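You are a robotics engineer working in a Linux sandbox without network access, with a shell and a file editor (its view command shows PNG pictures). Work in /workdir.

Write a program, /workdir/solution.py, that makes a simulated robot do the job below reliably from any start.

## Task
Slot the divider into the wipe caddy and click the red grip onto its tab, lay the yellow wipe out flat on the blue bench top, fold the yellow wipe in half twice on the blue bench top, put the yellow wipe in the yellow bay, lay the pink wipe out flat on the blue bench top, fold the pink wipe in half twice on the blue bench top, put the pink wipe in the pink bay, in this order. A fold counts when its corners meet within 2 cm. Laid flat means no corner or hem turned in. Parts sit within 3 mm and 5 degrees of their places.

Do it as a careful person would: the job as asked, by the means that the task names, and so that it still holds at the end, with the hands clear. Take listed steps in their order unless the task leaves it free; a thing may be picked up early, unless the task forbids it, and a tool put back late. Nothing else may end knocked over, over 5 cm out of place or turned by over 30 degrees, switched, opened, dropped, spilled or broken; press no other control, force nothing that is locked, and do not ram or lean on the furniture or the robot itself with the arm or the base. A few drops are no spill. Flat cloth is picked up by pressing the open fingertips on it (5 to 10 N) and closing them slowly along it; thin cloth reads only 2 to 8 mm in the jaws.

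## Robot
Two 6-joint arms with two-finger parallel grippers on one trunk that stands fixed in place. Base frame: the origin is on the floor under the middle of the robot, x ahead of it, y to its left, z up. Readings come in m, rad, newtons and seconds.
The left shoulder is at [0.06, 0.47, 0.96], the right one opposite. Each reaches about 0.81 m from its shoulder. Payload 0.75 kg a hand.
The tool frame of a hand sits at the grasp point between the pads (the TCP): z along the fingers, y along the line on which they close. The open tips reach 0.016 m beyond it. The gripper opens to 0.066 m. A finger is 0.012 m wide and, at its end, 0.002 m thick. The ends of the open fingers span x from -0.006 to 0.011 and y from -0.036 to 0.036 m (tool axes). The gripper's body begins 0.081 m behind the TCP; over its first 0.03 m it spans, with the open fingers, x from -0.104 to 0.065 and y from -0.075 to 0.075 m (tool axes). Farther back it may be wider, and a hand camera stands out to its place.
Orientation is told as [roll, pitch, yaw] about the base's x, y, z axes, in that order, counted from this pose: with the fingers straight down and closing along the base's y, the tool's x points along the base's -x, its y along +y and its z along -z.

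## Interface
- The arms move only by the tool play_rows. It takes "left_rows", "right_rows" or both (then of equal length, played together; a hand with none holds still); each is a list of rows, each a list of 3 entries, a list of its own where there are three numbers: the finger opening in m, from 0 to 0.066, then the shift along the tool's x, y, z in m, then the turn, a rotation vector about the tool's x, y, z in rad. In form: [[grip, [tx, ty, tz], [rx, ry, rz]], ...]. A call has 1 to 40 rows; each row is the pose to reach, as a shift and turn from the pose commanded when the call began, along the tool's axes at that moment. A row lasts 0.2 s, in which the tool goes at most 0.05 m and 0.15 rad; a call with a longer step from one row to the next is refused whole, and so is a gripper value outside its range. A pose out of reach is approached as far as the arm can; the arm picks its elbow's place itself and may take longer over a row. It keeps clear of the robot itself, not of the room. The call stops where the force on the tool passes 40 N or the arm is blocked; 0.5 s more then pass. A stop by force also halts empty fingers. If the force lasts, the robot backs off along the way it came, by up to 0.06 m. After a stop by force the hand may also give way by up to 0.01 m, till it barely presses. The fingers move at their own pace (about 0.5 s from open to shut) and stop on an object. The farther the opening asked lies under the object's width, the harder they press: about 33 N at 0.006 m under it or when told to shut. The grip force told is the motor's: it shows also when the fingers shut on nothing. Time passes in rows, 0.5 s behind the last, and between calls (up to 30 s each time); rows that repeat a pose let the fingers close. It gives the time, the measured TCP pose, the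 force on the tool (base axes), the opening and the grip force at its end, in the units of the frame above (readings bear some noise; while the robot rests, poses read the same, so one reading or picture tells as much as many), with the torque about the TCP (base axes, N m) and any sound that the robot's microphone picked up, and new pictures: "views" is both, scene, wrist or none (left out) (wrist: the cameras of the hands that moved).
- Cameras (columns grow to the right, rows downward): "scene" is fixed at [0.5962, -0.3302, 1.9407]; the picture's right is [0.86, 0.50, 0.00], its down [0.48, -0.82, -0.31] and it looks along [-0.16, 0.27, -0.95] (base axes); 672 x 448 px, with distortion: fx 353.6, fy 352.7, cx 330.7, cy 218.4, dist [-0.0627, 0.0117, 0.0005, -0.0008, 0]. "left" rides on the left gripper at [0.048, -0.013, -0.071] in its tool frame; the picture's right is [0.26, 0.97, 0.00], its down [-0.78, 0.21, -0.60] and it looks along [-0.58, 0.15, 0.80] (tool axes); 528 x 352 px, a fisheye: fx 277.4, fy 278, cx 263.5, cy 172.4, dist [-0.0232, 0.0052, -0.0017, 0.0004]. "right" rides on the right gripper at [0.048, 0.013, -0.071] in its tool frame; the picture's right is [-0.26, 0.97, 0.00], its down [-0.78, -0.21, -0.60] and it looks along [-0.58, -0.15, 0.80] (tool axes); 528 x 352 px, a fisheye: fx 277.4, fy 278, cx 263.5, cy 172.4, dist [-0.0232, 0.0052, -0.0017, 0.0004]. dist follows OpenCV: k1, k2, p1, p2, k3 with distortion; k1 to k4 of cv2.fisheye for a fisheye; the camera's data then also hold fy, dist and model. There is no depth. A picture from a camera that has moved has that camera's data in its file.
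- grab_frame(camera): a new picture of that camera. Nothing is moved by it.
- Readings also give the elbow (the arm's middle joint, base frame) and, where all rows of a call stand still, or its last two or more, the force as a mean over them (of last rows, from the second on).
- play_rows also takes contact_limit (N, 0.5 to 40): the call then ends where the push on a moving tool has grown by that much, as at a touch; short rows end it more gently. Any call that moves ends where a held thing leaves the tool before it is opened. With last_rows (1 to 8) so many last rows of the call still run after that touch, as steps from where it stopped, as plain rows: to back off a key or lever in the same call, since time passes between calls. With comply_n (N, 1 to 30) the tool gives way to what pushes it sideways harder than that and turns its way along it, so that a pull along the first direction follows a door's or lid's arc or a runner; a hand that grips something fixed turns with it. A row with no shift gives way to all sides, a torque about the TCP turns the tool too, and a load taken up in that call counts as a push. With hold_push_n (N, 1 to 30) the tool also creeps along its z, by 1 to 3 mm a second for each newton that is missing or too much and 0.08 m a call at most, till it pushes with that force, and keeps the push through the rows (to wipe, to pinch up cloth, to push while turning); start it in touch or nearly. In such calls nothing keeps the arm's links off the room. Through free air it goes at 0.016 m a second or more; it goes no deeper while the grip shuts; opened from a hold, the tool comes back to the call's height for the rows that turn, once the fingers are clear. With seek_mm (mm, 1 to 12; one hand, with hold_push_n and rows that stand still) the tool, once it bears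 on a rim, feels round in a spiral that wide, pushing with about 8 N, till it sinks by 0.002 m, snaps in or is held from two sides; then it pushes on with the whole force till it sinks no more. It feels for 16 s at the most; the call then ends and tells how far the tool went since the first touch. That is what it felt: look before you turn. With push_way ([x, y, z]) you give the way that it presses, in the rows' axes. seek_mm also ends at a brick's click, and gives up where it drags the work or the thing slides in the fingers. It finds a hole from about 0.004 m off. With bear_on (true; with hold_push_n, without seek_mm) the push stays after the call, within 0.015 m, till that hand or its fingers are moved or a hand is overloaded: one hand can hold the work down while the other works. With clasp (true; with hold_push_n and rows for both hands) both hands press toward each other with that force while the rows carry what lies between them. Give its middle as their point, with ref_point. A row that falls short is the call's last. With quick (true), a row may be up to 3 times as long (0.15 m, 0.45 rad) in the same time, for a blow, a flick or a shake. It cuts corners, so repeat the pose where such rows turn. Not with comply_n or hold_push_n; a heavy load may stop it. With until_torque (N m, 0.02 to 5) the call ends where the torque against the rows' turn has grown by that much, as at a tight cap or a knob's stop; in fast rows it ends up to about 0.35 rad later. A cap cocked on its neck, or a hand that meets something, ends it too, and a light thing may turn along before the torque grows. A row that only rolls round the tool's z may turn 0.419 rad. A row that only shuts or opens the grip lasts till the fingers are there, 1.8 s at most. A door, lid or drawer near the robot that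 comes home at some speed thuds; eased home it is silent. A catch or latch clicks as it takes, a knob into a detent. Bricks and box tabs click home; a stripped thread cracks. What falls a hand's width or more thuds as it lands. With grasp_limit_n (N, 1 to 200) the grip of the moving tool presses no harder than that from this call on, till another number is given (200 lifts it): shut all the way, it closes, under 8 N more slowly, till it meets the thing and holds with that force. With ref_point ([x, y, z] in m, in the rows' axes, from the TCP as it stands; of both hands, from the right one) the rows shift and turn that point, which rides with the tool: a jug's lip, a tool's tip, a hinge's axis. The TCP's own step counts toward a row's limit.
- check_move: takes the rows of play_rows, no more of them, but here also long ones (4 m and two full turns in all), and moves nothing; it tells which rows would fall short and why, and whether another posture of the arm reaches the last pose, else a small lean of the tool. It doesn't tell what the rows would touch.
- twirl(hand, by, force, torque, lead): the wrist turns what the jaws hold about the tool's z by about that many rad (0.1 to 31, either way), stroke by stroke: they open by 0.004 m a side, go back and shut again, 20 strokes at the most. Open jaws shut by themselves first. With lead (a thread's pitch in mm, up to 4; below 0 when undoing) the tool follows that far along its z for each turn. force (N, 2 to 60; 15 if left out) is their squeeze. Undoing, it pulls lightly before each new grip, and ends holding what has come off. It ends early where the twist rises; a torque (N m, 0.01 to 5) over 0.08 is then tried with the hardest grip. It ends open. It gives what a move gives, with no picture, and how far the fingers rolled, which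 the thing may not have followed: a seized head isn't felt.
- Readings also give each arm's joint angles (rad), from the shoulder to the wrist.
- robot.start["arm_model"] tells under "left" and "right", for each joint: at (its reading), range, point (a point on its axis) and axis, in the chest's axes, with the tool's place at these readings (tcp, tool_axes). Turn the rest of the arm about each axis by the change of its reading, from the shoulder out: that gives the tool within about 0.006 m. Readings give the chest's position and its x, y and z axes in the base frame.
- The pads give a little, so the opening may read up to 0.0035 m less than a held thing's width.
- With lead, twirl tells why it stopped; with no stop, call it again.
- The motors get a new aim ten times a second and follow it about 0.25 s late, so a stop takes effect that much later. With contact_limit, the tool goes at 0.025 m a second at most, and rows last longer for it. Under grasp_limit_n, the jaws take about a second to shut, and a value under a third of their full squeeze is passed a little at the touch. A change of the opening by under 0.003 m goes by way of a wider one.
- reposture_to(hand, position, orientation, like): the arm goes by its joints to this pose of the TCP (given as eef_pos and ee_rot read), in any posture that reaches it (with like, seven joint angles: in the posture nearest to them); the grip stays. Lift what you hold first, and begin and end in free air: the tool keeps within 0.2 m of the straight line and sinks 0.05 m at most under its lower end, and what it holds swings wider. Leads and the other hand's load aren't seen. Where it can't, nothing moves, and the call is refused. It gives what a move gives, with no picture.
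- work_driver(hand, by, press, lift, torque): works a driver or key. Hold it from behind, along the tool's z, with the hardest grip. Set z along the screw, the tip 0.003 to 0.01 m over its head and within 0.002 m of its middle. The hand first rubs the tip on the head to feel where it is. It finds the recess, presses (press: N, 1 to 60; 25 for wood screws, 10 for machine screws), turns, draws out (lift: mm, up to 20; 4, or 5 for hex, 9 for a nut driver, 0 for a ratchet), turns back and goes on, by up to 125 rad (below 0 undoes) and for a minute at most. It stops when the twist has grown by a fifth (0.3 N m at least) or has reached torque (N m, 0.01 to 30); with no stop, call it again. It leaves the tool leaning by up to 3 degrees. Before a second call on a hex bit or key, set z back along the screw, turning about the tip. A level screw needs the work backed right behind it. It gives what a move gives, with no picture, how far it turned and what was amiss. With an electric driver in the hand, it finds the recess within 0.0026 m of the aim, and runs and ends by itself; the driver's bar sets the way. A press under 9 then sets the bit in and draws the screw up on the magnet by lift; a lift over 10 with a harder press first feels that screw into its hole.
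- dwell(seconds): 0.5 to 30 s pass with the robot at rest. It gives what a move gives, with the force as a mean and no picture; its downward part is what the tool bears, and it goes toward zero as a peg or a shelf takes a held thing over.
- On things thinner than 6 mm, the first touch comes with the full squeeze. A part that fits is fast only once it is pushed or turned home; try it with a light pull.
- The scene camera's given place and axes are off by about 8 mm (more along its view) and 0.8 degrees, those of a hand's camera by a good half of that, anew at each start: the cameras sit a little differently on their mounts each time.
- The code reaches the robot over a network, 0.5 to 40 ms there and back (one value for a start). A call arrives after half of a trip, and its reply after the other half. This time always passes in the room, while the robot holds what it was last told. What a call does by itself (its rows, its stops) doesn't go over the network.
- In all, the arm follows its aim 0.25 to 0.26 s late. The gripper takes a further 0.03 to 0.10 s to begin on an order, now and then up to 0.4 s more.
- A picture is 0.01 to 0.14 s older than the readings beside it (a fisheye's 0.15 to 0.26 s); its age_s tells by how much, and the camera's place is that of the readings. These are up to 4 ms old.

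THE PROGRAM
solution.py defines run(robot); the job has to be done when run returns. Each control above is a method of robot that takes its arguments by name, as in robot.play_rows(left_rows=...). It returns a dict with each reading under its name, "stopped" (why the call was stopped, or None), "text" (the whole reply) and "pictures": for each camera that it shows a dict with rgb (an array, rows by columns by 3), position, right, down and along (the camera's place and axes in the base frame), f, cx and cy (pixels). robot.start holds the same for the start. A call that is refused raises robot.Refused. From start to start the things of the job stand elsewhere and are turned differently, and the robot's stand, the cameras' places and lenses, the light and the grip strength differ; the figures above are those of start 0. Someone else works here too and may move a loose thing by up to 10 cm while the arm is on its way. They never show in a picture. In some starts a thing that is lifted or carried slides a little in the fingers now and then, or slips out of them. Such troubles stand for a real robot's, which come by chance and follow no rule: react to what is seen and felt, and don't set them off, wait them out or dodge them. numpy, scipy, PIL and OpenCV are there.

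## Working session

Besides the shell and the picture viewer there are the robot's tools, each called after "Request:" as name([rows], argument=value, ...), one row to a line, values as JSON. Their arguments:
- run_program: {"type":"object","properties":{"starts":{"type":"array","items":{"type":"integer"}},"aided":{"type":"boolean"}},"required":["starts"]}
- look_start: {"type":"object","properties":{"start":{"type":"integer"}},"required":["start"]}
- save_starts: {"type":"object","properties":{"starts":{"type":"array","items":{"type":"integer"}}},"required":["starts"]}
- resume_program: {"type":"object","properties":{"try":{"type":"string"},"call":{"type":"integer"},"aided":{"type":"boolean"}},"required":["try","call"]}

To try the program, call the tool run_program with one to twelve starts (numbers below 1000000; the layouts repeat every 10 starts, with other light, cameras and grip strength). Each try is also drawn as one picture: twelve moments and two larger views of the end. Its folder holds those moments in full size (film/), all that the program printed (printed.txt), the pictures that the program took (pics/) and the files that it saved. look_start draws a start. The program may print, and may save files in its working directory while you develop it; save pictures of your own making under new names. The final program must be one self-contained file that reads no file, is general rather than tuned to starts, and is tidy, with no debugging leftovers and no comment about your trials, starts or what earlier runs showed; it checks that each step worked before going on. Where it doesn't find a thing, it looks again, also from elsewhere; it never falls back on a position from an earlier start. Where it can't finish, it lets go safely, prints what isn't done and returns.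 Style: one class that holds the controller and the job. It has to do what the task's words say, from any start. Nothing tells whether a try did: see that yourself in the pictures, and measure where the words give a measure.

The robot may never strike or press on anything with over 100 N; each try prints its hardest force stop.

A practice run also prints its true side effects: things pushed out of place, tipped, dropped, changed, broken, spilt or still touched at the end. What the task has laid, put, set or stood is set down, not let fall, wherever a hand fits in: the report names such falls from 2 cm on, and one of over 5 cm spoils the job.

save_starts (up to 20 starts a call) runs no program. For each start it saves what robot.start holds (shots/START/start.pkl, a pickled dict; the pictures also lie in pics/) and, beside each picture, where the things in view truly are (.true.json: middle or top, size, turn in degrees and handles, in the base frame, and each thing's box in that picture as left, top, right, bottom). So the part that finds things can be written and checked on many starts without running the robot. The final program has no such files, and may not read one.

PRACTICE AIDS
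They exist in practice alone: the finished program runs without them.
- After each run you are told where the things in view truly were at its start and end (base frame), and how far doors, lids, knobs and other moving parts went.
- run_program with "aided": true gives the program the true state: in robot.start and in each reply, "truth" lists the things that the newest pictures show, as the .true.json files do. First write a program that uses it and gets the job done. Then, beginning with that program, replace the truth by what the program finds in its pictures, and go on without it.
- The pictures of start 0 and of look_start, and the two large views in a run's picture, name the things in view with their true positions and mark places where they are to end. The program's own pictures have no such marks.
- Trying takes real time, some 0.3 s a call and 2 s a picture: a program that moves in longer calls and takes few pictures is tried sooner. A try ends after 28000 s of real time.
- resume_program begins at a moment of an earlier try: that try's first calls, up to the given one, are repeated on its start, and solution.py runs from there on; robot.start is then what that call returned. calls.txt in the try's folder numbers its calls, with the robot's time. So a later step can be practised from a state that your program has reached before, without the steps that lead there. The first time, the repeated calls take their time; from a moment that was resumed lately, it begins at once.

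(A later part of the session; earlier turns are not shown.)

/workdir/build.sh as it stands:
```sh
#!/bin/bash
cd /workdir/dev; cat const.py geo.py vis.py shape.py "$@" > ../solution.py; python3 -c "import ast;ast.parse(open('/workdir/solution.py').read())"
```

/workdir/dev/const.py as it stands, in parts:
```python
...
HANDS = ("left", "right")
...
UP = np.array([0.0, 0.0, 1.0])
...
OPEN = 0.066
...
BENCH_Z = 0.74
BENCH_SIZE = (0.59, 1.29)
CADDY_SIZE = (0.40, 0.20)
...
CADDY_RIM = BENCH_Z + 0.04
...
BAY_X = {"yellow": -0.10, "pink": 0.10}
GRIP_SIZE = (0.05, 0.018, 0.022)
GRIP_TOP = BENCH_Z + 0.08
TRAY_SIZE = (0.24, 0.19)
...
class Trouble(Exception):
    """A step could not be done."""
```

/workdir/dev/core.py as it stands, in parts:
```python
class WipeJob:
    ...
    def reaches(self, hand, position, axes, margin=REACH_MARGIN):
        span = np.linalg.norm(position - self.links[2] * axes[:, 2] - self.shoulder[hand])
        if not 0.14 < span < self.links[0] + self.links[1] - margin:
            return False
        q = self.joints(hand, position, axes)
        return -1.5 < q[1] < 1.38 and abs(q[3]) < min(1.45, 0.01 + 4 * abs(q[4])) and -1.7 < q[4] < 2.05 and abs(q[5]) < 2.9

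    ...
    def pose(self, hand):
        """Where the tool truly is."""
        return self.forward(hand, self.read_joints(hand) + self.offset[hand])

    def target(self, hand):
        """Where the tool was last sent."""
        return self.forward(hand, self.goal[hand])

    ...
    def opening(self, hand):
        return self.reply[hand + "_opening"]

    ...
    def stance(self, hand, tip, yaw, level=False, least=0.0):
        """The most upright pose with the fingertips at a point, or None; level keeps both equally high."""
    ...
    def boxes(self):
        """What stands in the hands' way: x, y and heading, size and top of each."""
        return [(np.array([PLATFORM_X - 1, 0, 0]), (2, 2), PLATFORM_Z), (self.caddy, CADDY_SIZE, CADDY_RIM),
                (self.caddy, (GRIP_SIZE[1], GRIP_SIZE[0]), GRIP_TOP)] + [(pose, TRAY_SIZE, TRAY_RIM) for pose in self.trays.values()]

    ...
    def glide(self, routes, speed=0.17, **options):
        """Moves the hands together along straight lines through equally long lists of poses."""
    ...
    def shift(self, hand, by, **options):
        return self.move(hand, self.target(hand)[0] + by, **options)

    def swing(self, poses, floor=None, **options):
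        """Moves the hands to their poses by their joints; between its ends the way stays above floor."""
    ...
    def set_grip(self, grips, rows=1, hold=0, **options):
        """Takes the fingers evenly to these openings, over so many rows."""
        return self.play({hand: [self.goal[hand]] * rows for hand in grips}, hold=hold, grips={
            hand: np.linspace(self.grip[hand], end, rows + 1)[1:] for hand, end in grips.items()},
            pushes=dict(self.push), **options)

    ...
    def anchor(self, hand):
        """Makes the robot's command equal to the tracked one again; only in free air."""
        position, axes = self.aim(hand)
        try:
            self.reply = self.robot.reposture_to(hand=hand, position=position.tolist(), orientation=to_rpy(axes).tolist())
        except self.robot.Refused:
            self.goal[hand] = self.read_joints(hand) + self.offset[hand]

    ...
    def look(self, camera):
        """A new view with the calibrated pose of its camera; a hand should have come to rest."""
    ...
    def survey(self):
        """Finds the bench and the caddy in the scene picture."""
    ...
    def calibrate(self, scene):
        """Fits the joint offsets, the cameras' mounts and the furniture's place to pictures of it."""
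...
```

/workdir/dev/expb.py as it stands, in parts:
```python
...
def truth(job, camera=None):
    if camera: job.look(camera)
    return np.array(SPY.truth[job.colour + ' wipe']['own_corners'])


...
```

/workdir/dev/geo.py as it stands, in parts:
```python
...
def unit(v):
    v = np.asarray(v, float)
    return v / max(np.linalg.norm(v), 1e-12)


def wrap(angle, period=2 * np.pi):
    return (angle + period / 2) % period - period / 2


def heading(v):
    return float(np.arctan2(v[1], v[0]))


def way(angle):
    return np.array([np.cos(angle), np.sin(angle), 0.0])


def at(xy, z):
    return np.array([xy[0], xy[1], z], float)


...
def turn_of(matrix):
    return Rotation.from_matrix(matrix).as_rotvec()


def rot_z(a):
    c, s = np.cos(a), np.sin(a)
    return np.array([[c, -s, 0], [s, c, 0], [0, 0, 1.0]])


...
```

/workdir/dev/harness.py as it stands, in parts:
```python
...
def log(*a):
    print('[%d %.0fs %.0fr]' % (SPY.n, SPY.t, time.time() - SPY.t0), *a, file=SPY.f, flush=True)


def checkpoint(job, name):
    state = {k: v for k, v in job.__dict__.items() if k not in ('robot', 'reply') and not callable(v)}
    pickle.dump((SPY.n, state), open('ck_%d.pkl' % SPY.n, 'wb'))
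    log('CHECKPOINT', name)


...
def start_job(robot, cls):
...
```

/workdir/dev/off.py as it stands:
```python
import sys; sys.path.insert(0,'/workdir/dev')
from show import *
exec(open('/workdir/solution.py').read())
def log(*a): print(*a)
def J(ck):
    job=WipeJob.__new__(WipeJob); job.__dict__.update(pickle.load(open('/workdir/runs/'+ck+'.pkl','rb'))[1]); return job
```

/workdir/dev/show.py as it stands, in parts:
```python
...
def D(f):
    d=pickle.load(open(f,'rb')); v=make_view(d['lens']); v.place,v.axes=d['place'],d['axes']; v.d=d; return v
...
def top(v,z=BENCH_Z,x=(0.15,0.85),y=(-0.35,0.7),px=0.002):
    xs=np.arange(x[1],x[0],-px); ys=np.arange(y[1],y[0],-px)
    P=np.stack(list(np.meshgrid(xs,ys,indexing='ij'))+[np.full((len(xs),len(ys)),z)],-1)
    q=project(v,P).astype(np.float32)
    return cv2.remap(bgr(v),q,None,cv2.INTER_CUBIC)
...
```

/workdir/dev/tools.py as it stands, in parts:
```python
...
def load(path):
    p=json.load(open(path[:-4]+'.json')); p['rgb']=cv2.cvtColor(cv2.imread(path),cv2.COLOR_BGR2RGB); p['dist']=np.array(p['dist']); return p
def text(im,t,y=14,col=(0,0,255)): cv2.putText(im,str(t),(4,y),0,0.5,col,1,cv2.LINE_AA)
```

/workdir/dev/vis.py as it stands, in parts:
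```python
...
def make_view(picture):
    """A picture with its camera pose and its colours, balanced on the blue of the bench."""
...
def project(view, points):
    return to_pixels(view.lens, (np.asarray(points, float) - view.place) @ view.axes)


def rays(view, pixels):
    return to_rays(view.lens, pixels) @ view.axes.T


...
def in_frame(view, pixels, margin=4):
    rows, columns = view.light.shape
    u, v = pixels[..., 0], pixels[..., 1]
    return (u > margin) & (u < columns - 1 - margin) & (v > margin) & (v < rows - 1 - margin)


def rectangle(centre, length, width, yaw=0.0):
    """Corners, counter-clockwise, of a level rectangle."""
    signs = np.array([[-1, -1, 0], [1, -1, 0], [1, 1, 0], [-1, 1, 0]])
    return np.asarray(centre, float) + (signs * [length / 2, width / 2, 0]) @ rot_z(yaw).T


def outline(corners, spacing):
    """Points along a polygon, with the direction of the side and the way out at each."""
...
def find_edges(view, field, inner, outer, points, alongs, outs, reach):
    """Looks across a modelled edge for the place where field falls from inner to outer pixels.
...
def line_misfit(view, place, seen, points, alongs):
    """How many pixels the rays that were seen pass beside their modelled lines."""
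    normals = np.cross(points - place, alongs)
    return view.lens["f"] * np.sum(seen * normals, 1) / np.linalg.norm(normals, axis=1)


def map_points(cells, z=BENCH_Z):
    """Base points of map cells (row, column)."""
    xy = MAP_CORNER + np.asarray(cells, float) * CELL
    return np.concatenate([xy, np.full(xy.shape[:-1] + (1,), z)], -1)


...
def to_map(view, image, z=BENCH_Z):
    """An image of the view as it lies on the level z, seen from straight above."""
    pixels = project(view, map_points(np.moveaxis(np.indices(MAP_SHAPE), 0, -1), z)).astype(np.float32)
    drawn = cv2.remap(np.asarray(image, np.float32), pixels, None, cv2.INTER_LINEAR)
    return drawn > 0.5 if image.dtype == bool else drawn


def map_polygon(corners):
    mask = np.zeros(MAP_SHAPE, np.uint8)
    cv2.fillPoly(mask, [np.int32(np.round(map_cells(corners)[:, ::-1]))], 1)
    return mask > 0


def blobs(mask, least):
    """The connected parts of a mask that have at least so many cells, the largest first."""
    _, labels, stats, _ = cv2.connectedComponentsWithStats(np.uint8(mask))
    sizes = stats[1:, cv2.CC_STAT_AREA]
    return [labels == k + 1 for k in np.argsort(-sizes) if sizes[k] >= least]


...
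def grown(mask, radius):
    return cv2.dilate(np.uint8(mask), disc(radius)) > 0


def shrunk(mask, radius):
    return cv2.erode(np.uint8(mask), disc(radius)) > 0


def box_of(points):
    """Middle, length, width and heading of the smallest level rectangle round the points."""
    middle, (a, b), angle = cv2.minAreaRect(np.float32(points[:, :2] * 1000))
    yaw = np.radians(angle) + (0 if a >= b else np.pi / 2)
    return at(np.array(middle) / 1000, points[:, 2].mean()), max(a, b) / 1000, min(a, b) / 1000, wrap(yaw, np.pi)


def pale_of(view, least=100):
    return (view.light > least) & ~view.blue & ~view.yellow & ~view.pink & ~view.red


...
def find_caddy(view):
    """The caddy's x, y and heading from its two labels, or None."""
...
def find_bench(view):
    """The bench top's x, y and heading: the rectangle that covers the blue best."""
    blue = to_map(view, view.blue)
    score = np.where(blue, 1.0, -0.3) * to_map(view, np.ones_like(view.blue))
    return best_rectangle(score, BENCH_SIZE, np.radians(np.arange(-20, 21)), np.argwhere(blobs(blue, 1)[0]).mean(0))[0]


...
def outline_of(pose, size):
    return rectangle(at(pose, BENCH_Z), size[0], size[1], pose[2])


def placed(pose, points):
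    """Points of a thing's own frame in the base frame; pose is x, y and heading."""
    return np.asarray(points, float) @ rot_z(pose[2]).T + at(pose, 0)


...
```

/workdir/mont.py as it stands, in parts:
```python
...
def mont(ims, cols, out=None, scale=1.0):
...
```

```bash
cd /workdir; cat > /tmp/a.py <<'E'
exec(open('/workdir/dev/off.py').read())
ims=[]
for r in ('020_start0','020_start5'):
  for n in ('008','010'):
    v=D('/workdir/runs/%s/dbg/%s_right.pkl'%(r,n)); ims.append(bgr(v))
mont(ims,2,'/workdir/v/m.png',1.5)
E
python3 /tmp/a.py; cat mont.py
```

```text
import sys, cv2, numpy as np
def mont(ims, cols, out=None, scale=1.0):
    ims=[cv2.imread(i) if isinstance(i,str) else i for i in ims]
    if scale!=1: ims=[cv2.resize(i,None,fx=scale,fy=scale,interpolation=cv2.INTER_AREA if scale<1 else cv2.INTER_CUBIC) for i in ims]
    h=max(i.shape[0] for i in ims); w=max(i.shape[1] for i in ims)
    rows=(len(ims)+cols-1)//cols
    M=np.zeros((rows*h,cols*w,3),np.uint8)
    for k,i in enumerate(ims):
        if i.ndim==2: i=cv2.cvtColor(i,cv2.COLOR_GRAY2BGR)
        M[k//cols*h:k//cols*h+i.shape[0],k%cols*w:k%cols*w+i.shape[1]]=i
    if out: cv2.imwrite(out,M)
    return M
if __name__=='__main__':
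    mont(sys.argv[4:],int(sys.argv[2]),sys.argv[1],float(sys.argv[3]))
```

View /workdir/v/m.png

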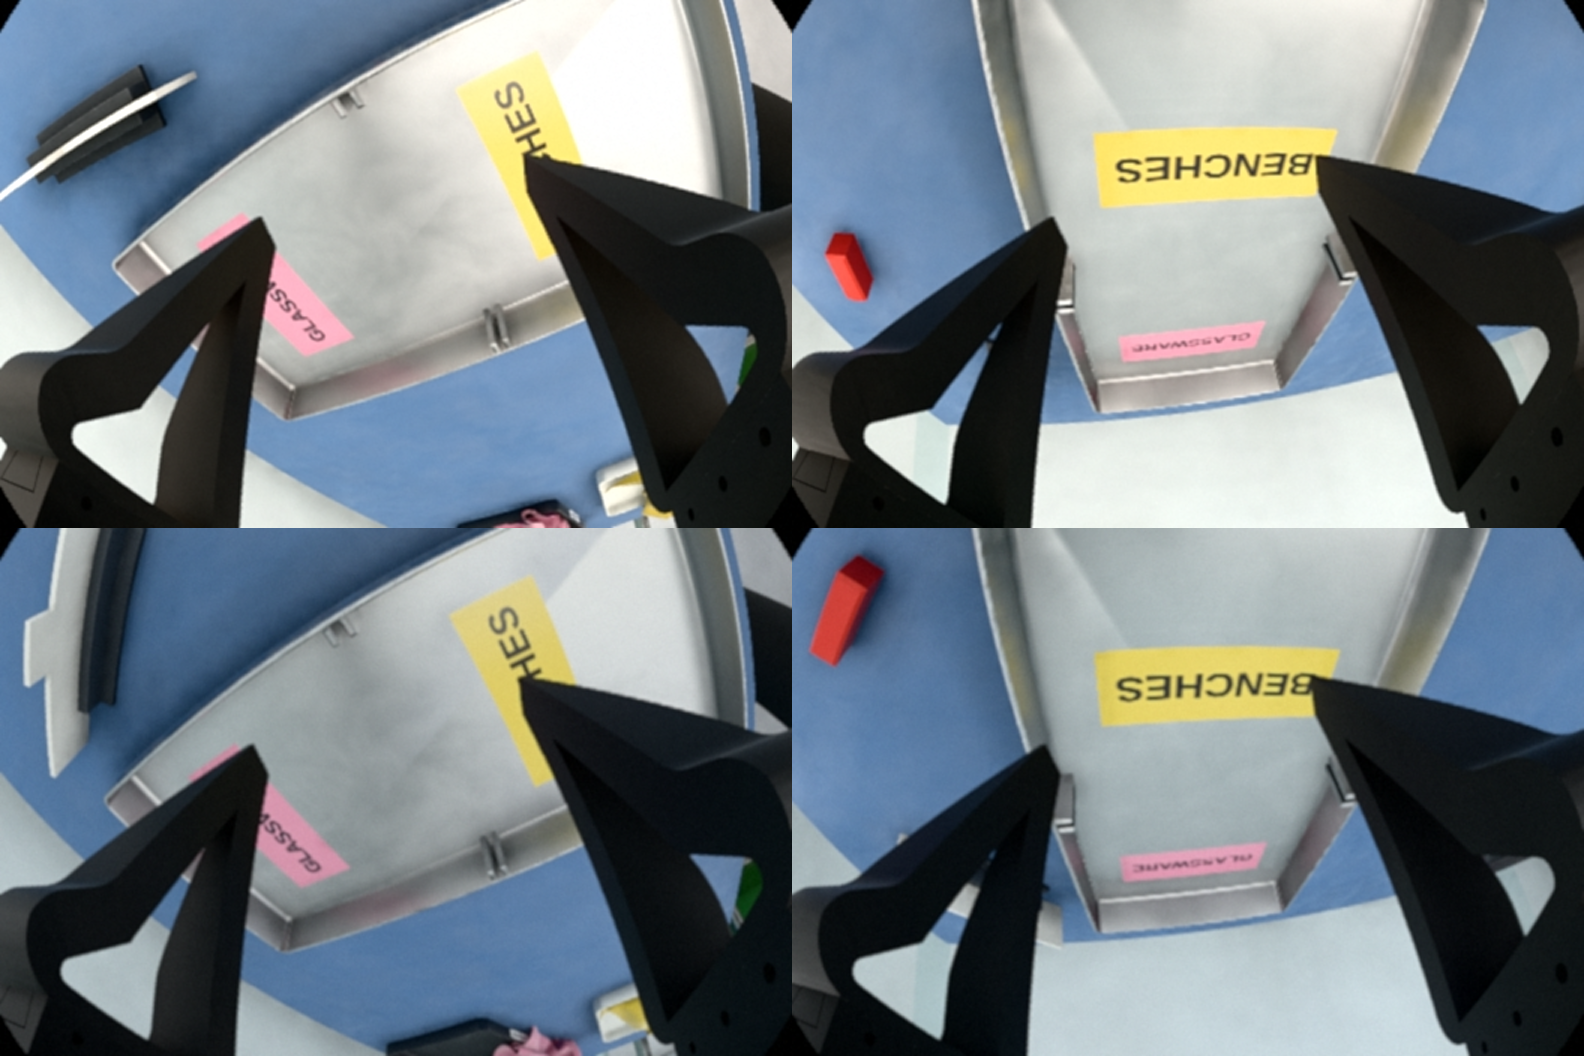

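```bash
cd /workdir; cat > /tmp/a.py <<'E'
exec(open('/workdir/dev/off.py').read())
import json
ims=[]
for r,s in (('020_start5',5),('020_start4',4),('020_start3',3),('022_start7',7)):
  job=J(r+'/ck_24')
  T={t['name']:t for t in json.load(open('/workdir/shots/%d/pics/000_scene.true.json'%s))['things']}
  t=T['divider']; pose=np.r_[t['centre'][:2],np.radians(t['yaw'])]
  for n in ('006','008','012'):
    v=D('/workdir/runs/%s/dbg/%s_right.pkl'%(r,n))
    # re-pose with final calibration
    c=project(v,at(pose,0.78))
    if not in_frame(v,c,10): continue
    xs=np.arange(-0.12,0.12,0.0005); zs=np.arange(0.83,0.73,-0.0005)
    side=np.sign((v.place-at(pose,0))@way(pose[2]+np.pi/2))
    P=placed(pose,np.stack([np.broadcast_to(xs,(len(zs),len(xs))),np.full((len(zs),len(xs)),0.002*side),np.broadcast_to(zs[:,None],(len(zs),len(xs)))],-1))
    im=cv2.remap(bgr(v),project(v,P).astype(np.float32),None,cv2.INTER_CUBIC)
    for z in (0.746,0.78,0.812): im[int(round((0.83-z)/0.0005)),::4]=(0,0,255)
    for x in (-0.096,-0.02,0.02,0.096): im[::4,int(round((x+0.12)/0.0005))]=(0,0,255)
    text(im,r[-1]+n+' %.2f'%((v.place-at(pose,0))@way(pose[2]+np.pi/2))); ims.append(im)
mont(ims,3,'/workdir/v/m.png',1.0)
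E
python3 /tmp/a.py
```

```text
(no output)
```

View /workdir/v/m.png

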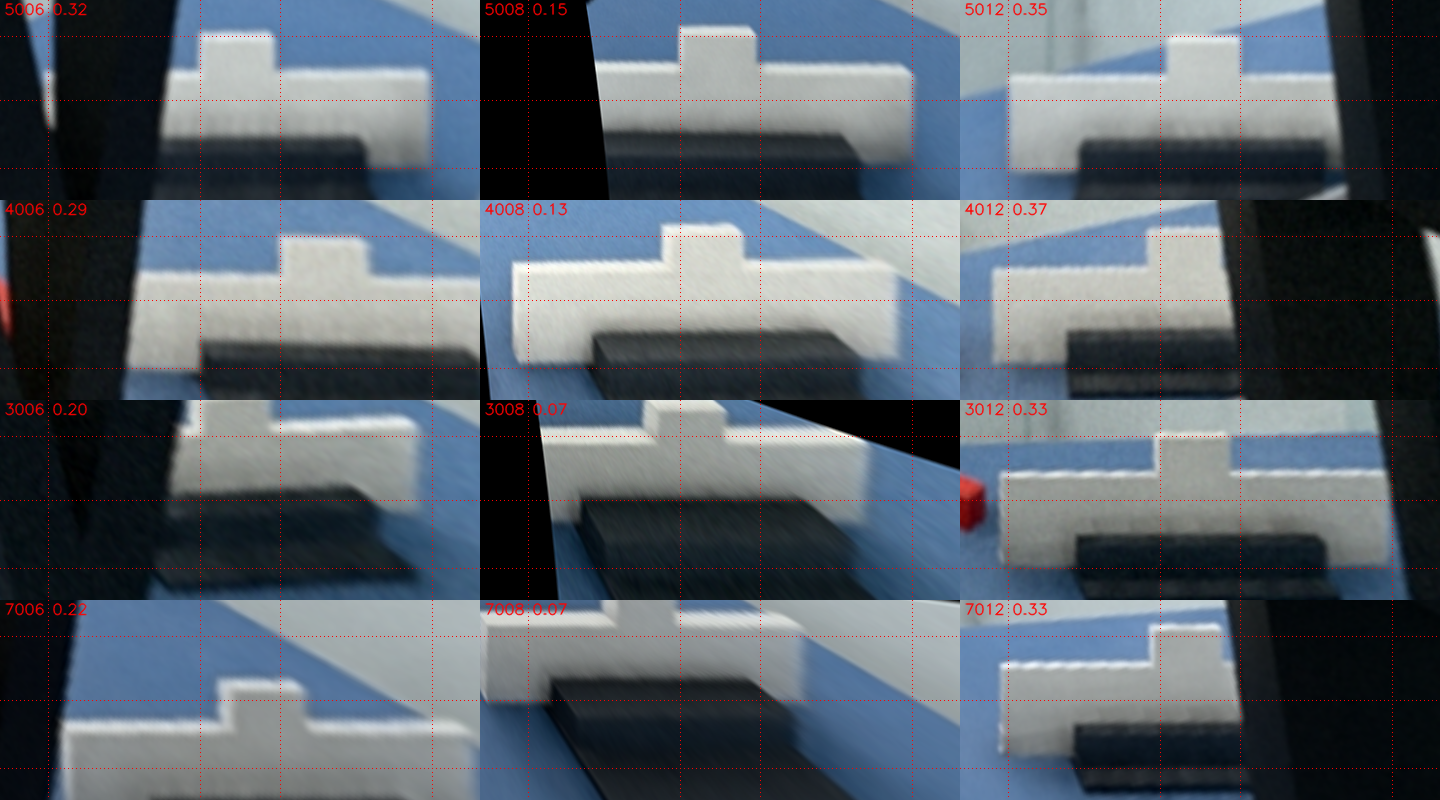

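```bash
cd /workdir/dev; python3 - <<'E'
s=open('const.py').read()
s=s.replace('''GRIP_SIZE = (0.05, 0.018, 0.022)
''','''REST_SIZE = (0.12, 0.044)
REST_SEAT = BENCH_Z + 0.006
GRIP_SIZE = (0.05, 0.018, 0.022)
DIVIDER_HEIGHT, TAB_HEIGHT = 0.048, 0.018
# The boxes of the two parts: middle and size, from the middle of the part's lower side.
DIVIDER = np.array([[[0, 0, DIVIDER_HEIGHT / 2], [0.192, 0.004, DIVIDER_HEIGHT]],
                    [[0, 0, DIVIDER_HEIGHT + TAB_HEIGHT / 2], [0.036, 0.004, TAB_HEIGHT]]])
GRIP = np.array([[[0, 0, GRIP_SIZE[2] / 2], GRIP_SIZE]])
''')
open('const.py','w').write(s)
E
cat > pvis.py <<'E'


# ---------------------------------------------------------------- the divider and its grip

def dark_of(view):
    return view.light < 0.5 * np.median(view.light[view.blue] if view.blue.any() else view.light)


def find_rest(view, bench, caddy):
    """The x, y and heading of the divider's black rest, or None."""
    free = map_polygon(outline_of(bench, BENCH_SIZE)) & ~map_polygon(outline_of(caddy, CADDY_SIZE))
    dark = to_map(view, dark_of(view), BENCH_Z + 0.015) & free
    for blob in blobs(shrunk(grown(dark, 5), 5), 500):
        middle, length, width, yaw = box_of(map_points(np.argwhere(blob)))
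        if abs(length - REST_SIZE[0]) < 0.03 and abs(width - REST_SIZE[1]) < 0.02:
            return np.r_[middle[:2], yaw]
    return None


def find_grip(view, bench, z=BENCH_Z + GRIP_SIZE[2] / 2):
    """The x, y and heading of the red grip, or None."""
    for blob in blobs(to_map(view, view.red, z) & map_polygon(outline_of(bench, BENCH_SIZE)), 80):
        points = map_points(np.argwhere(blob))
        if len(points) < 900:
            return np.r_[points.mean(0)[:2], heading(np.linalg.eigh(np.cov(points[:, :2].T))[1][:, 1])]
    return None


def silhouette(boxes, eye):
    """Points on the outline of some boxes as seen from eye, with the edge's direction and the way out at each."""
    lines = []
    for middle, size in boxes:
        for along, a, b in (np.roll(np.eye(3), k, 0) for k in range(3)):
            for one, other in ((a, b), (a, -b), (-a, b), (-a, -b)):
                centre, length = middle + (one + other) * size / 2, along @ size
                if ((eye - centre) @ one > 0) != ((eye - centre) @ other > 0):
                    lines += [(centre + t * length * along, along, unit(one + other))
                              for t in np.linspace(-0.4, 0.4, max(3, int(length / 0.005)))]
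    return np.moveaxis(np.array(lines), 1, 0)


def fit_part(view, boxes, pose_of, spread, colours):
    """Fits the numbers x, on which a part's pose depends, to its outline. Gives x and the share of it that was seen."""
    x, share = np.zeros(len(spread)), 0.0
    for reach, scale in ((22, 6), (9, 2.5), (4, 1)):
        position, axes = pose_of(x)
        own, own_alongs, own_outs = silhouette(boxes, (view.place - position) @ axes)
        found, pixels = find_edges(view, *colours, position + own @ axes.T, own_alongs @ axes.T, own_outs @ axes.T, reach)
        if len(found) < 6:
            return x, 0.0
        seen = rays(view, pixels)

        def misfit(x):
            position, axes = pose_of(x)
            errors = line_misfit(view, view.place, seen, position + own[found] @ axes.T, own_alongs[found] @ axes.T) / scale
            return np.r_[np.sign(errors) * np.sqrt(np.log1p(errors ** 2)), x / spread]

        result = least_squares(misfit, x, x_scale=spread, max_nfev=12)
        x, share = result.x, np.sum(np.abs(result.fun[:len(found)]) < 1) / len(own)
    return x, share


def part_colours(view, boxes):
    """What tells a part from its ground: a field that falls at its outline, the pixels in it and those round it."""
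    r, g, b = np.moveaxis(view.rgb, 2, 0)
    if boxes is GRIP:
        return r - g, view.red, ~view.red & (view.light > 60)
    return r, pale_of(view, 90), view.blue | dark_of(view)
E
sed -i 's/shape.py "/shape.py pvis.py "/' ../build.sh
cat > /tmp/a.py <<'E'
exec(open('/workdir/dev/off.py').read())
import json
for r,s,n in (('020_start5',5,25),('020_start4',4,25),('020_start3',3,25),('020_start0',0,25),('022_start7',7,25)):
  job=J(r+'/ck_24')
  T={t['name']:t for t in json.load(open('/workdir/shots/%d/pics/000_scene.true.json'%s))['things']}
  v=D('/workdir/runs/%s/dbg/%03d_scene.pkl'%(r,n))
  for name,p in (('divider',find_rest(v,job.bench,job.caddy)),('red grip',find_grip(v,job.bench))):
    t=T[name]; pose=np.r_[t['centre'][:2],np.radians(t['yaw'])]
    print(s,name,None if p is None else ((1000*(p-pose)[:2]).round(1),np.degrees(wrap((p-pose)[2],np.pi)).round(1)))
E
cd ..; ./build.sh core.py cloth.py; python3 /tmp/a.py
```

```text
5 divider (array([-3.6, 15.9]), np.float64(-0.3))
5 red grip (array([-0.8, -0.5]), np.float64(-0.6))
4 divider (array([-123.3,  804.9]), np.float64(78.3))
4 red grip (array([-7.3, -2.8]), np.float64(-1.5))
3 divider (array([ 0.7, 16.7]), np.float64(0.5))
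3 red grip (array([-4. ,  1.1]), np.float64(0.7))
0 divider (array([-2.3,  1.7]), np.float64(0.6))
0 red grip (array([-2.7,  1.4]), np.float64(1.0))
7 divider (array([0.5, 1.2]), np.float64(1.3))
7 red grip (array([-0.5,  0.4]), np.float64(-0.5))
```

```bash
cd /workdir; cat > /tmp/a.py <<'E'
exec(open('/workdir/dev/off.py').read())
import json
ims=[]
for r,s,n in (('020_start5',5,25),('020_start4',4,25),('020_start3',3,25),('020_start0',0,25),('022_start7',7,25)):
  job=J(r+'/ck_24')
  v=D('/workdir/runs/%s/dbg/%03d_scene.pkl'%(r,n))
  ims.append(top(v,0.755,(0.3,0.75),(-0.6,-0.3),0.001)); print(v.place)
mont(ims,5,'/workdir/v/m.png',1.0)
E
python3 /tmp/a.py
```

```text
[ 0.5027 -0.0055  1.9747]
[ 0.4351 -0.0542  1.9304]
[0.7049 0.2222 1.8546]
[ 0.5956 -0.3247  1.9308]
[ 0.5045 -0.4715  1.8836]
```

View /workdir/v/m.png

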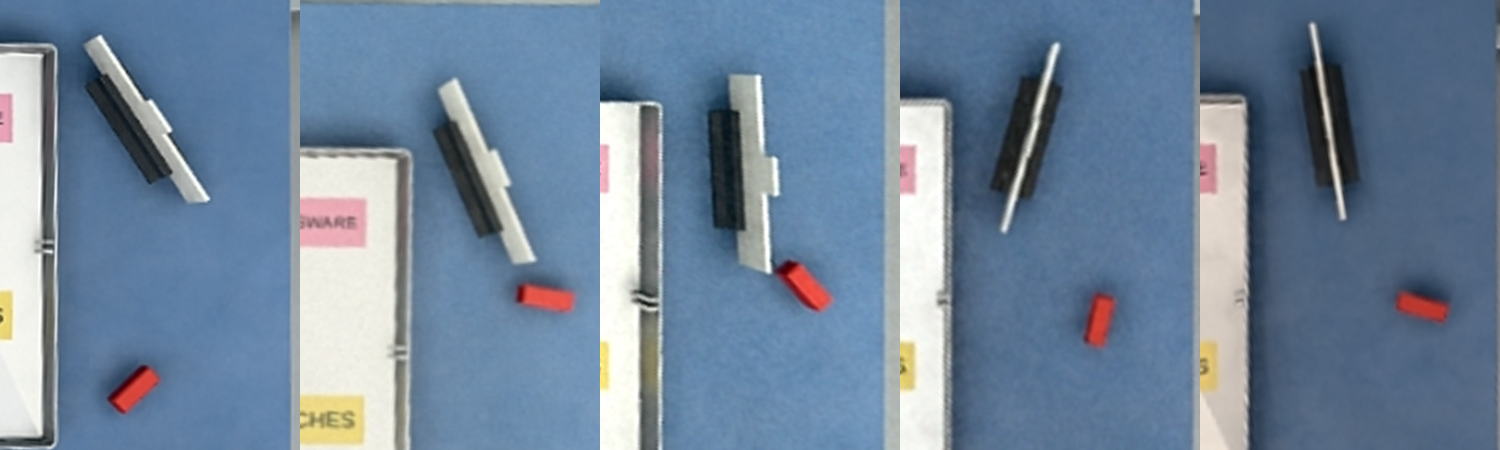

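```bash
cd /workdir/dev; python3 - <<'E'
s=open('pvis.py').read()
a=s.index('def find_rest'); b=s.index('def find_grip')
s=s[:a]+'''def find_divider(view, bench, caddy):
    """The x, y and heading of the divider, a long pale plate in a black rest, or None."""
    z = REST_SEAT + 0.027
    free = map_polygon(outline_of(bench, BENCH_SIZE)) & ~map_polygon(outline_of(caddy, np.add(CADDY_SIZE, 0.012)))
    free &= ~grown(to_map(view, view.yellow | view.pink, z), 5)
    pale, dark = to_map(view, pale_of(view, 90), z) & free, to_map(view, dark_of(view), z) & free
    for rest in blobs(shrunk(grown(dark, 5), 5), 250):
        middle, length, width, yaw = box_of(map_points(np.argwhere(rest)))
        if abs(length - REST_SIZE[0]) < 0.025 and width < REST_SIZE[1] + 0.02:
            plate = map_points(np.argwhere(pale & map_polygon(rectangle(middle, 0.22, 0.07, yaw)) & grown(rest, 22)))
            along, aside = ((plate - middle) @ rot_z(yaw))[:, :2].T
            if len(plate) > 60 and np.ptp(along) > 0.1:
                return np.r_[(middle + rot_z(yaw) @ [0, np.median(aside), 0])[:2], yaw]
    return None


'''+s[b:]
open('pvis.py','w').write(s)
E
cat > /tmp/a.py <<'E'
exec(open('/workdir/dev/off.py').read())
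import json
for s in range(40):
  st=pickle.load(open('/workdir/shots/%d/start.pkl'%s,'rb'))
  T={t['name']:t for t in json.load(open('/workdir/shots/%d/pics/000_scene.true.json'%s))['things']}
  v=make_view(st['pictures']['scene']); caddy=find_caddy(v); bench=find_bench(v)
  if caddy is None: print(s,'no caddy'); continue
  e=caddy[:2]-(np.array(T['yellow bay']['top'][:2])+[0.1,0]) if 'yellow bay' in T else 0
  out=[]
  for name,p in (('divider',find_divider(v,bench,caddy)),('red grip',find_grip(v,bench))):
    if name not in T: out.append('hidden'); continue
    t=T[name]; pose=np.r_[t['centre'][:2],np.radians(t['yaw'])]
    out.append(None if p is None else ((1000*((p-pose)[:2]-e)).round(0).tolist(),float(np.degrees(wrap((p-pose)[2]-caddy[2],np.pi)).round(1))))
  print(s,out)
E
cd ..; ./build.sh core.py cloth.py; python3 /tmp/a.py
```

```text
0 [([-0.0, -2.0], 0.0), ([-2.0, 1.0], 1.3)]
1 [([12.0, -6.0], 0.0), ([-1.0, -7.0], 2.5)]
2 [([8.0, -5.0], 0.6), ([2.0, 0.0], 2.6)]
3 [([7.0, 4.0], 0.1), ([1.0, -0.0], -0.9)]
4 no caddy
5 [([9.0, 6.0], -0.2), ([1.0, -2.0], 0.2)]
6 [([-2.0, -1.0], -0.7), ([0.0, -2.0], -0.8)]
7 [([3.0, -3.0], 0.6), ([1.0, -3.0], -0.4)]
8 [([-2.0, -1.0], -0.1), ([-0.0, -2.0], -1.0)]
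9 [([-4.0, -2.0], 0.2), ([-1.0, 0.0], 0.5)]
10 [([-4.0, -7.0], 1.6), ([0.0, -7.0], -0.6)]
11 [([8.0, 1.0], -0.3), ([-3.0, 2.0], 1.1)]
12 [([-1.0, -0.0], -3.6), ([-0.0, 3.0], 0.9)]
13 [([5.0, -2.0], 0.3), ([2.0, -2.0], 0.5)]
14 [([17.0, 3.0], -0.2), ([5.0, -3.0], -0.3)]
15 [([8.0, -0.0], -0.3), ([1.0, -5.0], -0.6)]
16 [([-3.0, 3.0], -0.1), ([0.0, 1.0], -1.6)]
17 [([2.0, 0.0], -1.4), ([1.0, 2.0], -1.6)]
18 [([10.0, -4.0], 0.1), ([0.0, -2.0], -0.1)]
19 [([0.0, 1.0], 0.2), ([3.0, -2.0], 1.1)]
20 [([1.0, 0.0], -0.0), ([2.0, 1.0], 1.3)]
21 [([-0.0, -1.0], -0.8), ([2.0, -1.0], -1.5)]
22 [([-12.0, 5.0], -5.9), ([2.0, -3.0], 0.0)]
23 [([3.0, 0.0], 0.6), ([-2.0, 2.0], -0.0)]
24 no caddy
25 [([7.0, 7.0], -0.2), ([3.0, 2.0], -0.3)]
26 [([1.0, -4.0], -0.4), ([-1.0, -4.0], -1.0)]
27 [([5.0, 2.0], -0.3), ([-2.0, 1.0], -1.2)]
28 [([-15.0, 5.0], -6.3), ([-0.0, 3.0], 4.2)]
29 [([5.0, 2.0], 2.4), ([0.0, -2.0], 0.8)]
30 [([-7.0, 4.0], -1.4), ([1.0, -0.0], -0.8)]
31 no caddy
32 [([-3.0, 5.0], -1.1), ([-2.0, 1.0], 4.4)]
33 [([1.0, -0.0], -1.3), ([-2.0, 3.0], 0.2)]
34 [([4.0, 1.0], 0.7), ([2.0, 1.0], 0.2)]
35 [([4.0, 5.0], -1.3), ([-0.0, 3.0], -1.4)]
36 [([-4.0, -1.0], -0.2), ([-5.0, 1.0], -0.9)]
37 [([-5.0, -5.0], -0.3), ([-4.0, -6.0], 1.2)]
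38 [([1.0, -3.0], 0.4), ([-1.0, 2.0], 1.3)]
39 [([8.0, 3.0], 5.0), ([0.0, 1.0], -0.6)]
```

```bash
cd /workdir/dev; cat > parts.py <<'E'

    # ------------------------------------------------------------ the divider and its grip

    def sight_part(self, boxes, pose, seat, spread):
        """The x, y and heading of a standing part, fitted in the right hand's picture; or None."""
        def pose_of(x):
            return placed(pose, [x[0], x[1], seat]), rot_z(pose[2] + x[2])

        self.anchor("right")
        view = self.look("right")
        x, share = fit_part(view, boxes, pose_of, np.array(spread), part_colours(view, boxes))
        log('sight_part', (1000 * x).round(1), 'share %.2f' % share, 'truth err', part_error(np.r_[pose_of(x)[0][:2], pose[2] + x[2]], boxes))
        return np.r_[pose_of(x)[0][:2], pose[2] + x[2]] if share > 0.2 else None

    def over(self, point, yaw, period=np.pi):
        """The right hand's pose with level fingertips at a point, turned by whole periods to suit the arm."""
        bearing = self.bearing("right", point)
        pose = self.stance("right", point, bearing + wrap(yaw - bearing, period), level=True)
        if pose is None:
            raise Trouble("the right hand cannot reach")
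        return pose

    def take_part(self, boxes, pose, seat, height):
        """Looks at a part from two sides and grips it. Gives its pose in the tool's axes, or None."""
        top = seat + boxes[-1, 0, 2] + boxes[-1, 1, 2] / 2
        above = at(pose, top + 0.085)
        bearing = self.bearing("right", above)
        self.swing({"right": self.stance("right", above, bearing + wrap(pose[2] + np.pi / 2 - bearing, np.pi))}, grips={"right": OPEN})
        pose = self.sight_part(boxes, pose, seat, [0.02, 0.02, 0.2])
        if pose is None:
            return None
        self.swing({"right": self.over(at(pose, top + 0.02), pose[2])})
        pose = self.sight_part(boxes, pose, seat, [0.0007, 0.005, 0.05])
        if pose is None:
            return None
        position, axes = self.over(at(pose, seat + height), pose[2])
        position = position - 0.0027 * axes[:, 0]
        self.glide({"right": [(position + 0.03 * UP, axes), (position, axes)]}, grips={"right": boxes[0, 1, 1] + 0.02}, speed=0.06)
        log('before close', (1000 * (self.pose("right")[0] - position)).round(1), turn_of(axes.T @ self.pose("right")[1]))
        self.set_grip({"right": 0.0}, rows=3, hold=1)
        position, axes = self.pose("right")
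        place, own = (at(pose, seat) - position) @ axes * [1, 0, 1], axes.T @ rot_z(pose[2])
        log('closed', self.opening("right"), place, own.round(3).tolist())
        self.shift("right", 0.055 * UP, speed=0.08)
        flat = unit(own[:, 0] * [1, 0, 1]) * np.sign(own[1, 1])
        return place, np.column_stack([flat, [0, 1, 0], np.cross(flat, [0, 1, 0])])

    def bring(self, held, point):
        """The tool poses that set a held part across the caddy with its lower side at a point."""
        poses = []
        for side in (1, -1):
            axes = rot_z(self.caddy[2] + side * np.pi / 2) @ held[1].T
            poses.append((point - axes @ held[0], axes))
        return [pose for pose in poses if self.reaches("right", *pose, 0.006)]
E
cat > exp7.py <<'E'


def part_truth(boxes):
    return SPY.truth['red grip' if boxes is GRIP else 'divider']


def part_error(pose, boxes):
    t = part_truth(boxes)
    return (1000 * (at(pose, 0) - at(t['centre'], 0)) @ rot_z(pose[2]))[:2].round(1), np.degrees(wrap(pose[2] - np.radians(t['yaw']), np.pi)).round(1)


def show(job, boxes, name):
    job.look('right'); t = part_truth(boxes)
    p, R = job.pose('right')
    log(name, t['centre'], t['yaw'], t['tilt'], t['foot_top_z'], 'tool err', (1000 * (p - job.target('right')[0])).round(1), turn_of(R @ job.target('right')[1].T), job.reply['right_wrist_force'], job.opening('right'))


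def run(robot):
    job = start_job(robot, WipeJob)
    if job.caddy is None:
        for h in HANDS: job.anchor(h)
        job.calibrate(job.survey()); checkpoint(job, 'calibrated')
    v = job.look('scene')
    log('caddy', job.caddy)
    held = job.take_part(DIVIDER, find_divider(v, job.bench, job.caddy), REST_SEAT, 0.034)
    pose = job.bring(held, at(job.caddy, CADDY_RIM + 0.022))[0]
    job.swing({'right': pose}); job.anchor('right')
    show(job, DIVIDER, 'above')
    job.held = held; checkpoint(job, 'above')
    job.shift('right', -0.017 * UP, speed=0.05, hold=2)
    show(job, DIVIDER, 'near')
    job.shift('right', -0.017 * UP, speed=0.03, hold=2)
    show(job, DIVIDER, 'in')
    if job.pose('right')[0][2] > job.target('right')[0][2] + 0.004: return
    job.shift('right', -0.026 * UP, speed=0.03, hold=2)
    show(job, DIVIDER, 'down')
    job.set_grip({'right': 0.03}); job.shift('right', 0.08 * UP, hold=2)
    show(job, DIVIDER, 'free'); checkpoint(job, 'divider')
E
cd ..; ./build.sh core.py cloth.py parts.py harness.py expb.py exp7.py
```

```text
(no output)
```

Request:
run_program(starts=[0,3,8,9], aided=true)

```text
start 0: the program ran to its end; ended at 87 s after 46 calls; force stops 0; side effects: none; picture: runs/028_start0/film.png
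truly, at the start (base frame, m): divider middle [0.617, -0.428, 0.779], turned -16.0 degrees; red grip middle [0.433, -0.501, 0.751], turned -13.0 degrees; yellow wipe middle [0.337, 0.4, 0.765], its own corners [[0.321, 0.513, 0.741], [0.325, 0.408, 0.745], [0.435, 0.328, 0.754], [0.25, 0.416, 0.775]], 28% lying open; blue bench top top [0.51, 0.05, 0.74], turned -90.0 degrees; yellow bay top [0.355, -0.25, 0.744], turned -90.0 degrees; pink wipe middle [0.569, 0.405, 0.762], its own corners [[0.605, 0.476, 0.745], [0.536, 0.43, 0.745], [0.515, 0.291, 0.777], [0.682, 0.417, 0.745]], 27% lying open; pink bay top [0.555, -0.25, 0.744], turned -90.0 degrees; white wash tray middle [0.346, 0.354, 0.752], turned -92.0 degrees; divider rest middle [0.617, -0.428, 0.752], turned -16.0 degrees
truly, at the end (base frame, m): divider middle [0.458, -0.249, 0.794], turned 90.0 degrees; red grip middle [0.433, -0.501, 0.751], turned -13.0 degrees; yellow wipe middle [0.337, 0.4, 0.765], its own corners [[0.321, 0.513, 0.741], [0.325, 0.408, 0.745], [0.435, 0.328, 0.754], [0.25, 0.416, 0.775]], 28% lying open; blue bench top top [0.51, 0.05, 0.74], turned -90.0 degrees; yellow bay top [0.357, -0.247, 0.744], turned -90.0 degrees; pink wipe middle [0.569, 0.405, 0.762], its own corners [[0.605, 0.476, 0.745], [0.536, 0.43, 0.745], [0.515, 0.291, 0.777], [0.682, 0.417, 0.745]], 27% lying open; pink bay top [0.557, -0.247, 0.744], turned -90.0 degrees; wipe caddy middle [0.457, -0.247, 0.76], turned -90.0 degrees; divider rest middle [0.617, -0.428, 0.752], turned -16.0 degrees; white wash tray middle [0.346, 0.354, 0.752], turned -92.0 degrees

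start 3: the program ran to its end; ended at 86 s after 46 calls; force stops 0; side effects: none; picture: runs/028_start3/film.png
truly, at the start (base frame, m): divider middle [0.585, -0.442, 0.779], turned 3.0 degrees; red grip middle [0.467, -0.509, 0.751], turned -137.0 degrees; yellow wipe middle [0.337, 0.394, 0.761], its own corners [[0.308, 0.498, 0.745], [0.342, 0.421, 0.745], [0.436, 0.345, 0.774], [0.25, 0.382, 0.745]], 28% lying open; blue bench top top [0.51, 0.05, 0.74], turned -90.0 degrees; yellow bay top [0.355, -0.25, 0.744], turned -90.0 degrees; pink wipe middle [0.569, 0.413, 0.765], its own corners [[0.592, 0.491, 0.742], [0.534, 0.413, 0.741], [0.508, 0.288, 0.745], [0.679, 0.44, 0.755]], 29% lying open; pink bay top [0.555, -0.25, 0.744], turned -90.0 degrees; white wash tray middle [0.34, 0.378, 0.752], turned -99.0 degrees; wipe caddy middle [0.455, -0.25, 0.76], turned -90.0 degrees; black wash tray middle [0.593, 0.298, 0.752], turned -84.0 degrees
truly, at the end (base frame, m): divider middle [0.455, -0.25, 0.777], turned 90.0 degrees; red grip middle [0.467, -0.509, 0.751], turned -137.0 degrees; yellow wipe middle [0.337, 0.394, 0.761], its own corners [[0.308, 0.498, 0.745], [0.342, 0.421, 0.745], [0.436, 0.345, 0.774], [0.25, 0.382, 0.745]], 28% lying open; blue bench top top [0.51, 0.05, 0.74], turned -90.0 degrees; yellow bay top [0.355, -0.25, 0.744], turned -90.0 degrees; pink wipe middle [0.569, 0.413, 0.765], its own corners [[0.592, 0.491, 0.742], [0.534, 0.413, 0.741], [0.508, 0.288, 0.745], [0.679, 0.44, 0.755]], 29% lying open; pink bay top [0.555, -0.25, 0.744], turned -90.0 degrees; wipe caddy middle [0.455, -0.25, 0.76], turned -90.0 degrees; divider rest middle [0.585, -0.442, 0.752], turned 3.0 degrees; white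 wash tray middle [0.34, 0.378, 0.752], turned -99.0 degrees

start 8: the program ran to its end; ended at 85 s after 46 calls; force stops 0; side effects: none; picture: runs/028_start8/film.png
truly, at the start (base frame, m): divider middle [0.674, -0.324, 0.779], turned -20.0 degrees; red grip middle [0.362, -0.406, 0.751], turned -18.0 degrees; yellow wipe middle [0.387, 0.505, 0.762], its own corners [[0.373, 0.626, 0.745], [0.381, 0.518, 0.745], [0.481, 0.39, 0.743], [0.325, 0.536, 0.745]], 27% lying open; blue bench top top [0.56, 0.15, 0.74], turned -90.0 degrees; yellow bay top [0.405, -0.15, 0.744], turned -90.0 degrees; pink wipe middle [0.625, 0.506, 0.765], its own corners [[0.65, 0.594, 0.741], [0.575, 0.525, 0.746], [0.552, 0.425, 0.745], [0.667, 0.499, 0.745]], 24% lying open; pink bay top [0.605, -0.15, 0.744], turned -90.0 degrees; white wash tray middle [0.4, 0.545, 0.752], turned -90.0 degrees; black wash tray middle [0.637, 0.432, 0.752], turned -96.0 degrees
truly, at the end (base frame, m): divider middle [0.505, -0.149, 0.777], turned 90.0 degrees; red grip middle [0.362, -0.406, 0.751], turned -18.0 degrees; yellow wipe middle [0.387, 0.505, 0.762], its own corners [[0.373, 0.626, 0.745], [0.381, 0.518, 0.745], [0.481, 0.39, 0.743], [0.325, 0.536, 0.745]], 27% lying open; blue bench top top [0.56, 0.15, 0.74], turned -90.0 degrees; yellow bay top [0.405, -0.15, 0.744], turned -90.0 degrees; pink wipe middle [0.625, 0.506, 0.765], its own corners [[0.65, 0.594, 0.741], [0.575, 0.525, 0.746], [0.552, 0.425, 0.745], [0.667, 0.499, 0.745]], 24% lying open; pink bay top [0.605, -0.15, 0.744], turned -90.0 degrees; wipe caddy middle [0.505, -0.15, 0.76], turned -90.0 degrees; divider rest middle [0.674, -0.326, 0.752], turned -20.0 degrees; white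 wash tray middle [0.4, 0.545, 0.752], turned -90.0 degrees

start 9: the program ran to its end; ended at 84 s after 46 calls; force stops 0; side effects: none; picture: runs/028_start9/film.png
truly, at the start (base frame, m): divider middle [0.584, -0.412, 0.779], turned 16.0 degrees; red grip middle [0.348, -0.039, 0.751], turned 154.0 degrees; yellow wipe middle [0.336, 0.404, 0.762], its own corners [[0.318, 0.52, 0.745], [0.332, 0.418, 0.745], [0.422, 0.281, 0.741], [0.254, 0.417, 0.742]], 29% lying open; blue bench top top [0.51, 0.05, 0.74], turned -90.0 degrees; yellow bay top [0.355, -0.25, 0.744], turned -90.0 degrees; pink wipe middle [0.567, 0.41, 0.758], its own corners [[0.59, 0.487, 0.741], [0.525, 0.414, 0.741], [0.534, 0.271, 0.744], [0.683, 0.458, 0.741]], 32% lying open; pink bay top [0.555, -0.25, 0.744], turned -90.0 degrees; white wash tray middle [0.353, 0.472, 0.752], turned -75.0 degrees; black wash tray middle [0.643, 0.042, 0.752], turned 163.0 degrees; divider rest middle [0.584, -0.412, 0.752], turned 16.0 degrees
truly, at the end (base frame, m): divider middle [0.455, -0.25, 0.777], turned 90.0 degrees; red grip middle [0.348, -0.039, 0.751], turned 154.0 degrees; yellow wipe middle [0.336, 0.404, 0.762], its own corners [[0.318, 0.52, 0.745], [0.332, 0.418, 0.745], [0.422, 0.281, 0.741], [0.254, 0.417, 0.742]], 29% lying open; blue bench top top [0.51, 0.05, 0.74], turned -90.0 degrees; yellow bay top [0.355, -0.25, 0.744], turned -90.0 degrees; pink wipe middle [0.567, 0.41, 0.758], its own corners [[0.59, 0.487, 0.741], [0.525, 0.414, 0.741], [0.534, 0.271, 0.744], [0.683, 0.458, 0.741]], 32% lying open; pink bay top [0.555, -0.25, 0.744], turned -90.0 degrees; wipe caddy middle [0.455, -0.25, 0.76], turned -90.0 degrees; divider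 rest middle [0.584, -0.412, 0.752], turned 16.0 degrees; white wash tray middle [0.353, 0.472, 0.752], turned -75.0 degrees; black wash tray middle [0.643, 0.042, 0.752], turned 163.0 degrees
```

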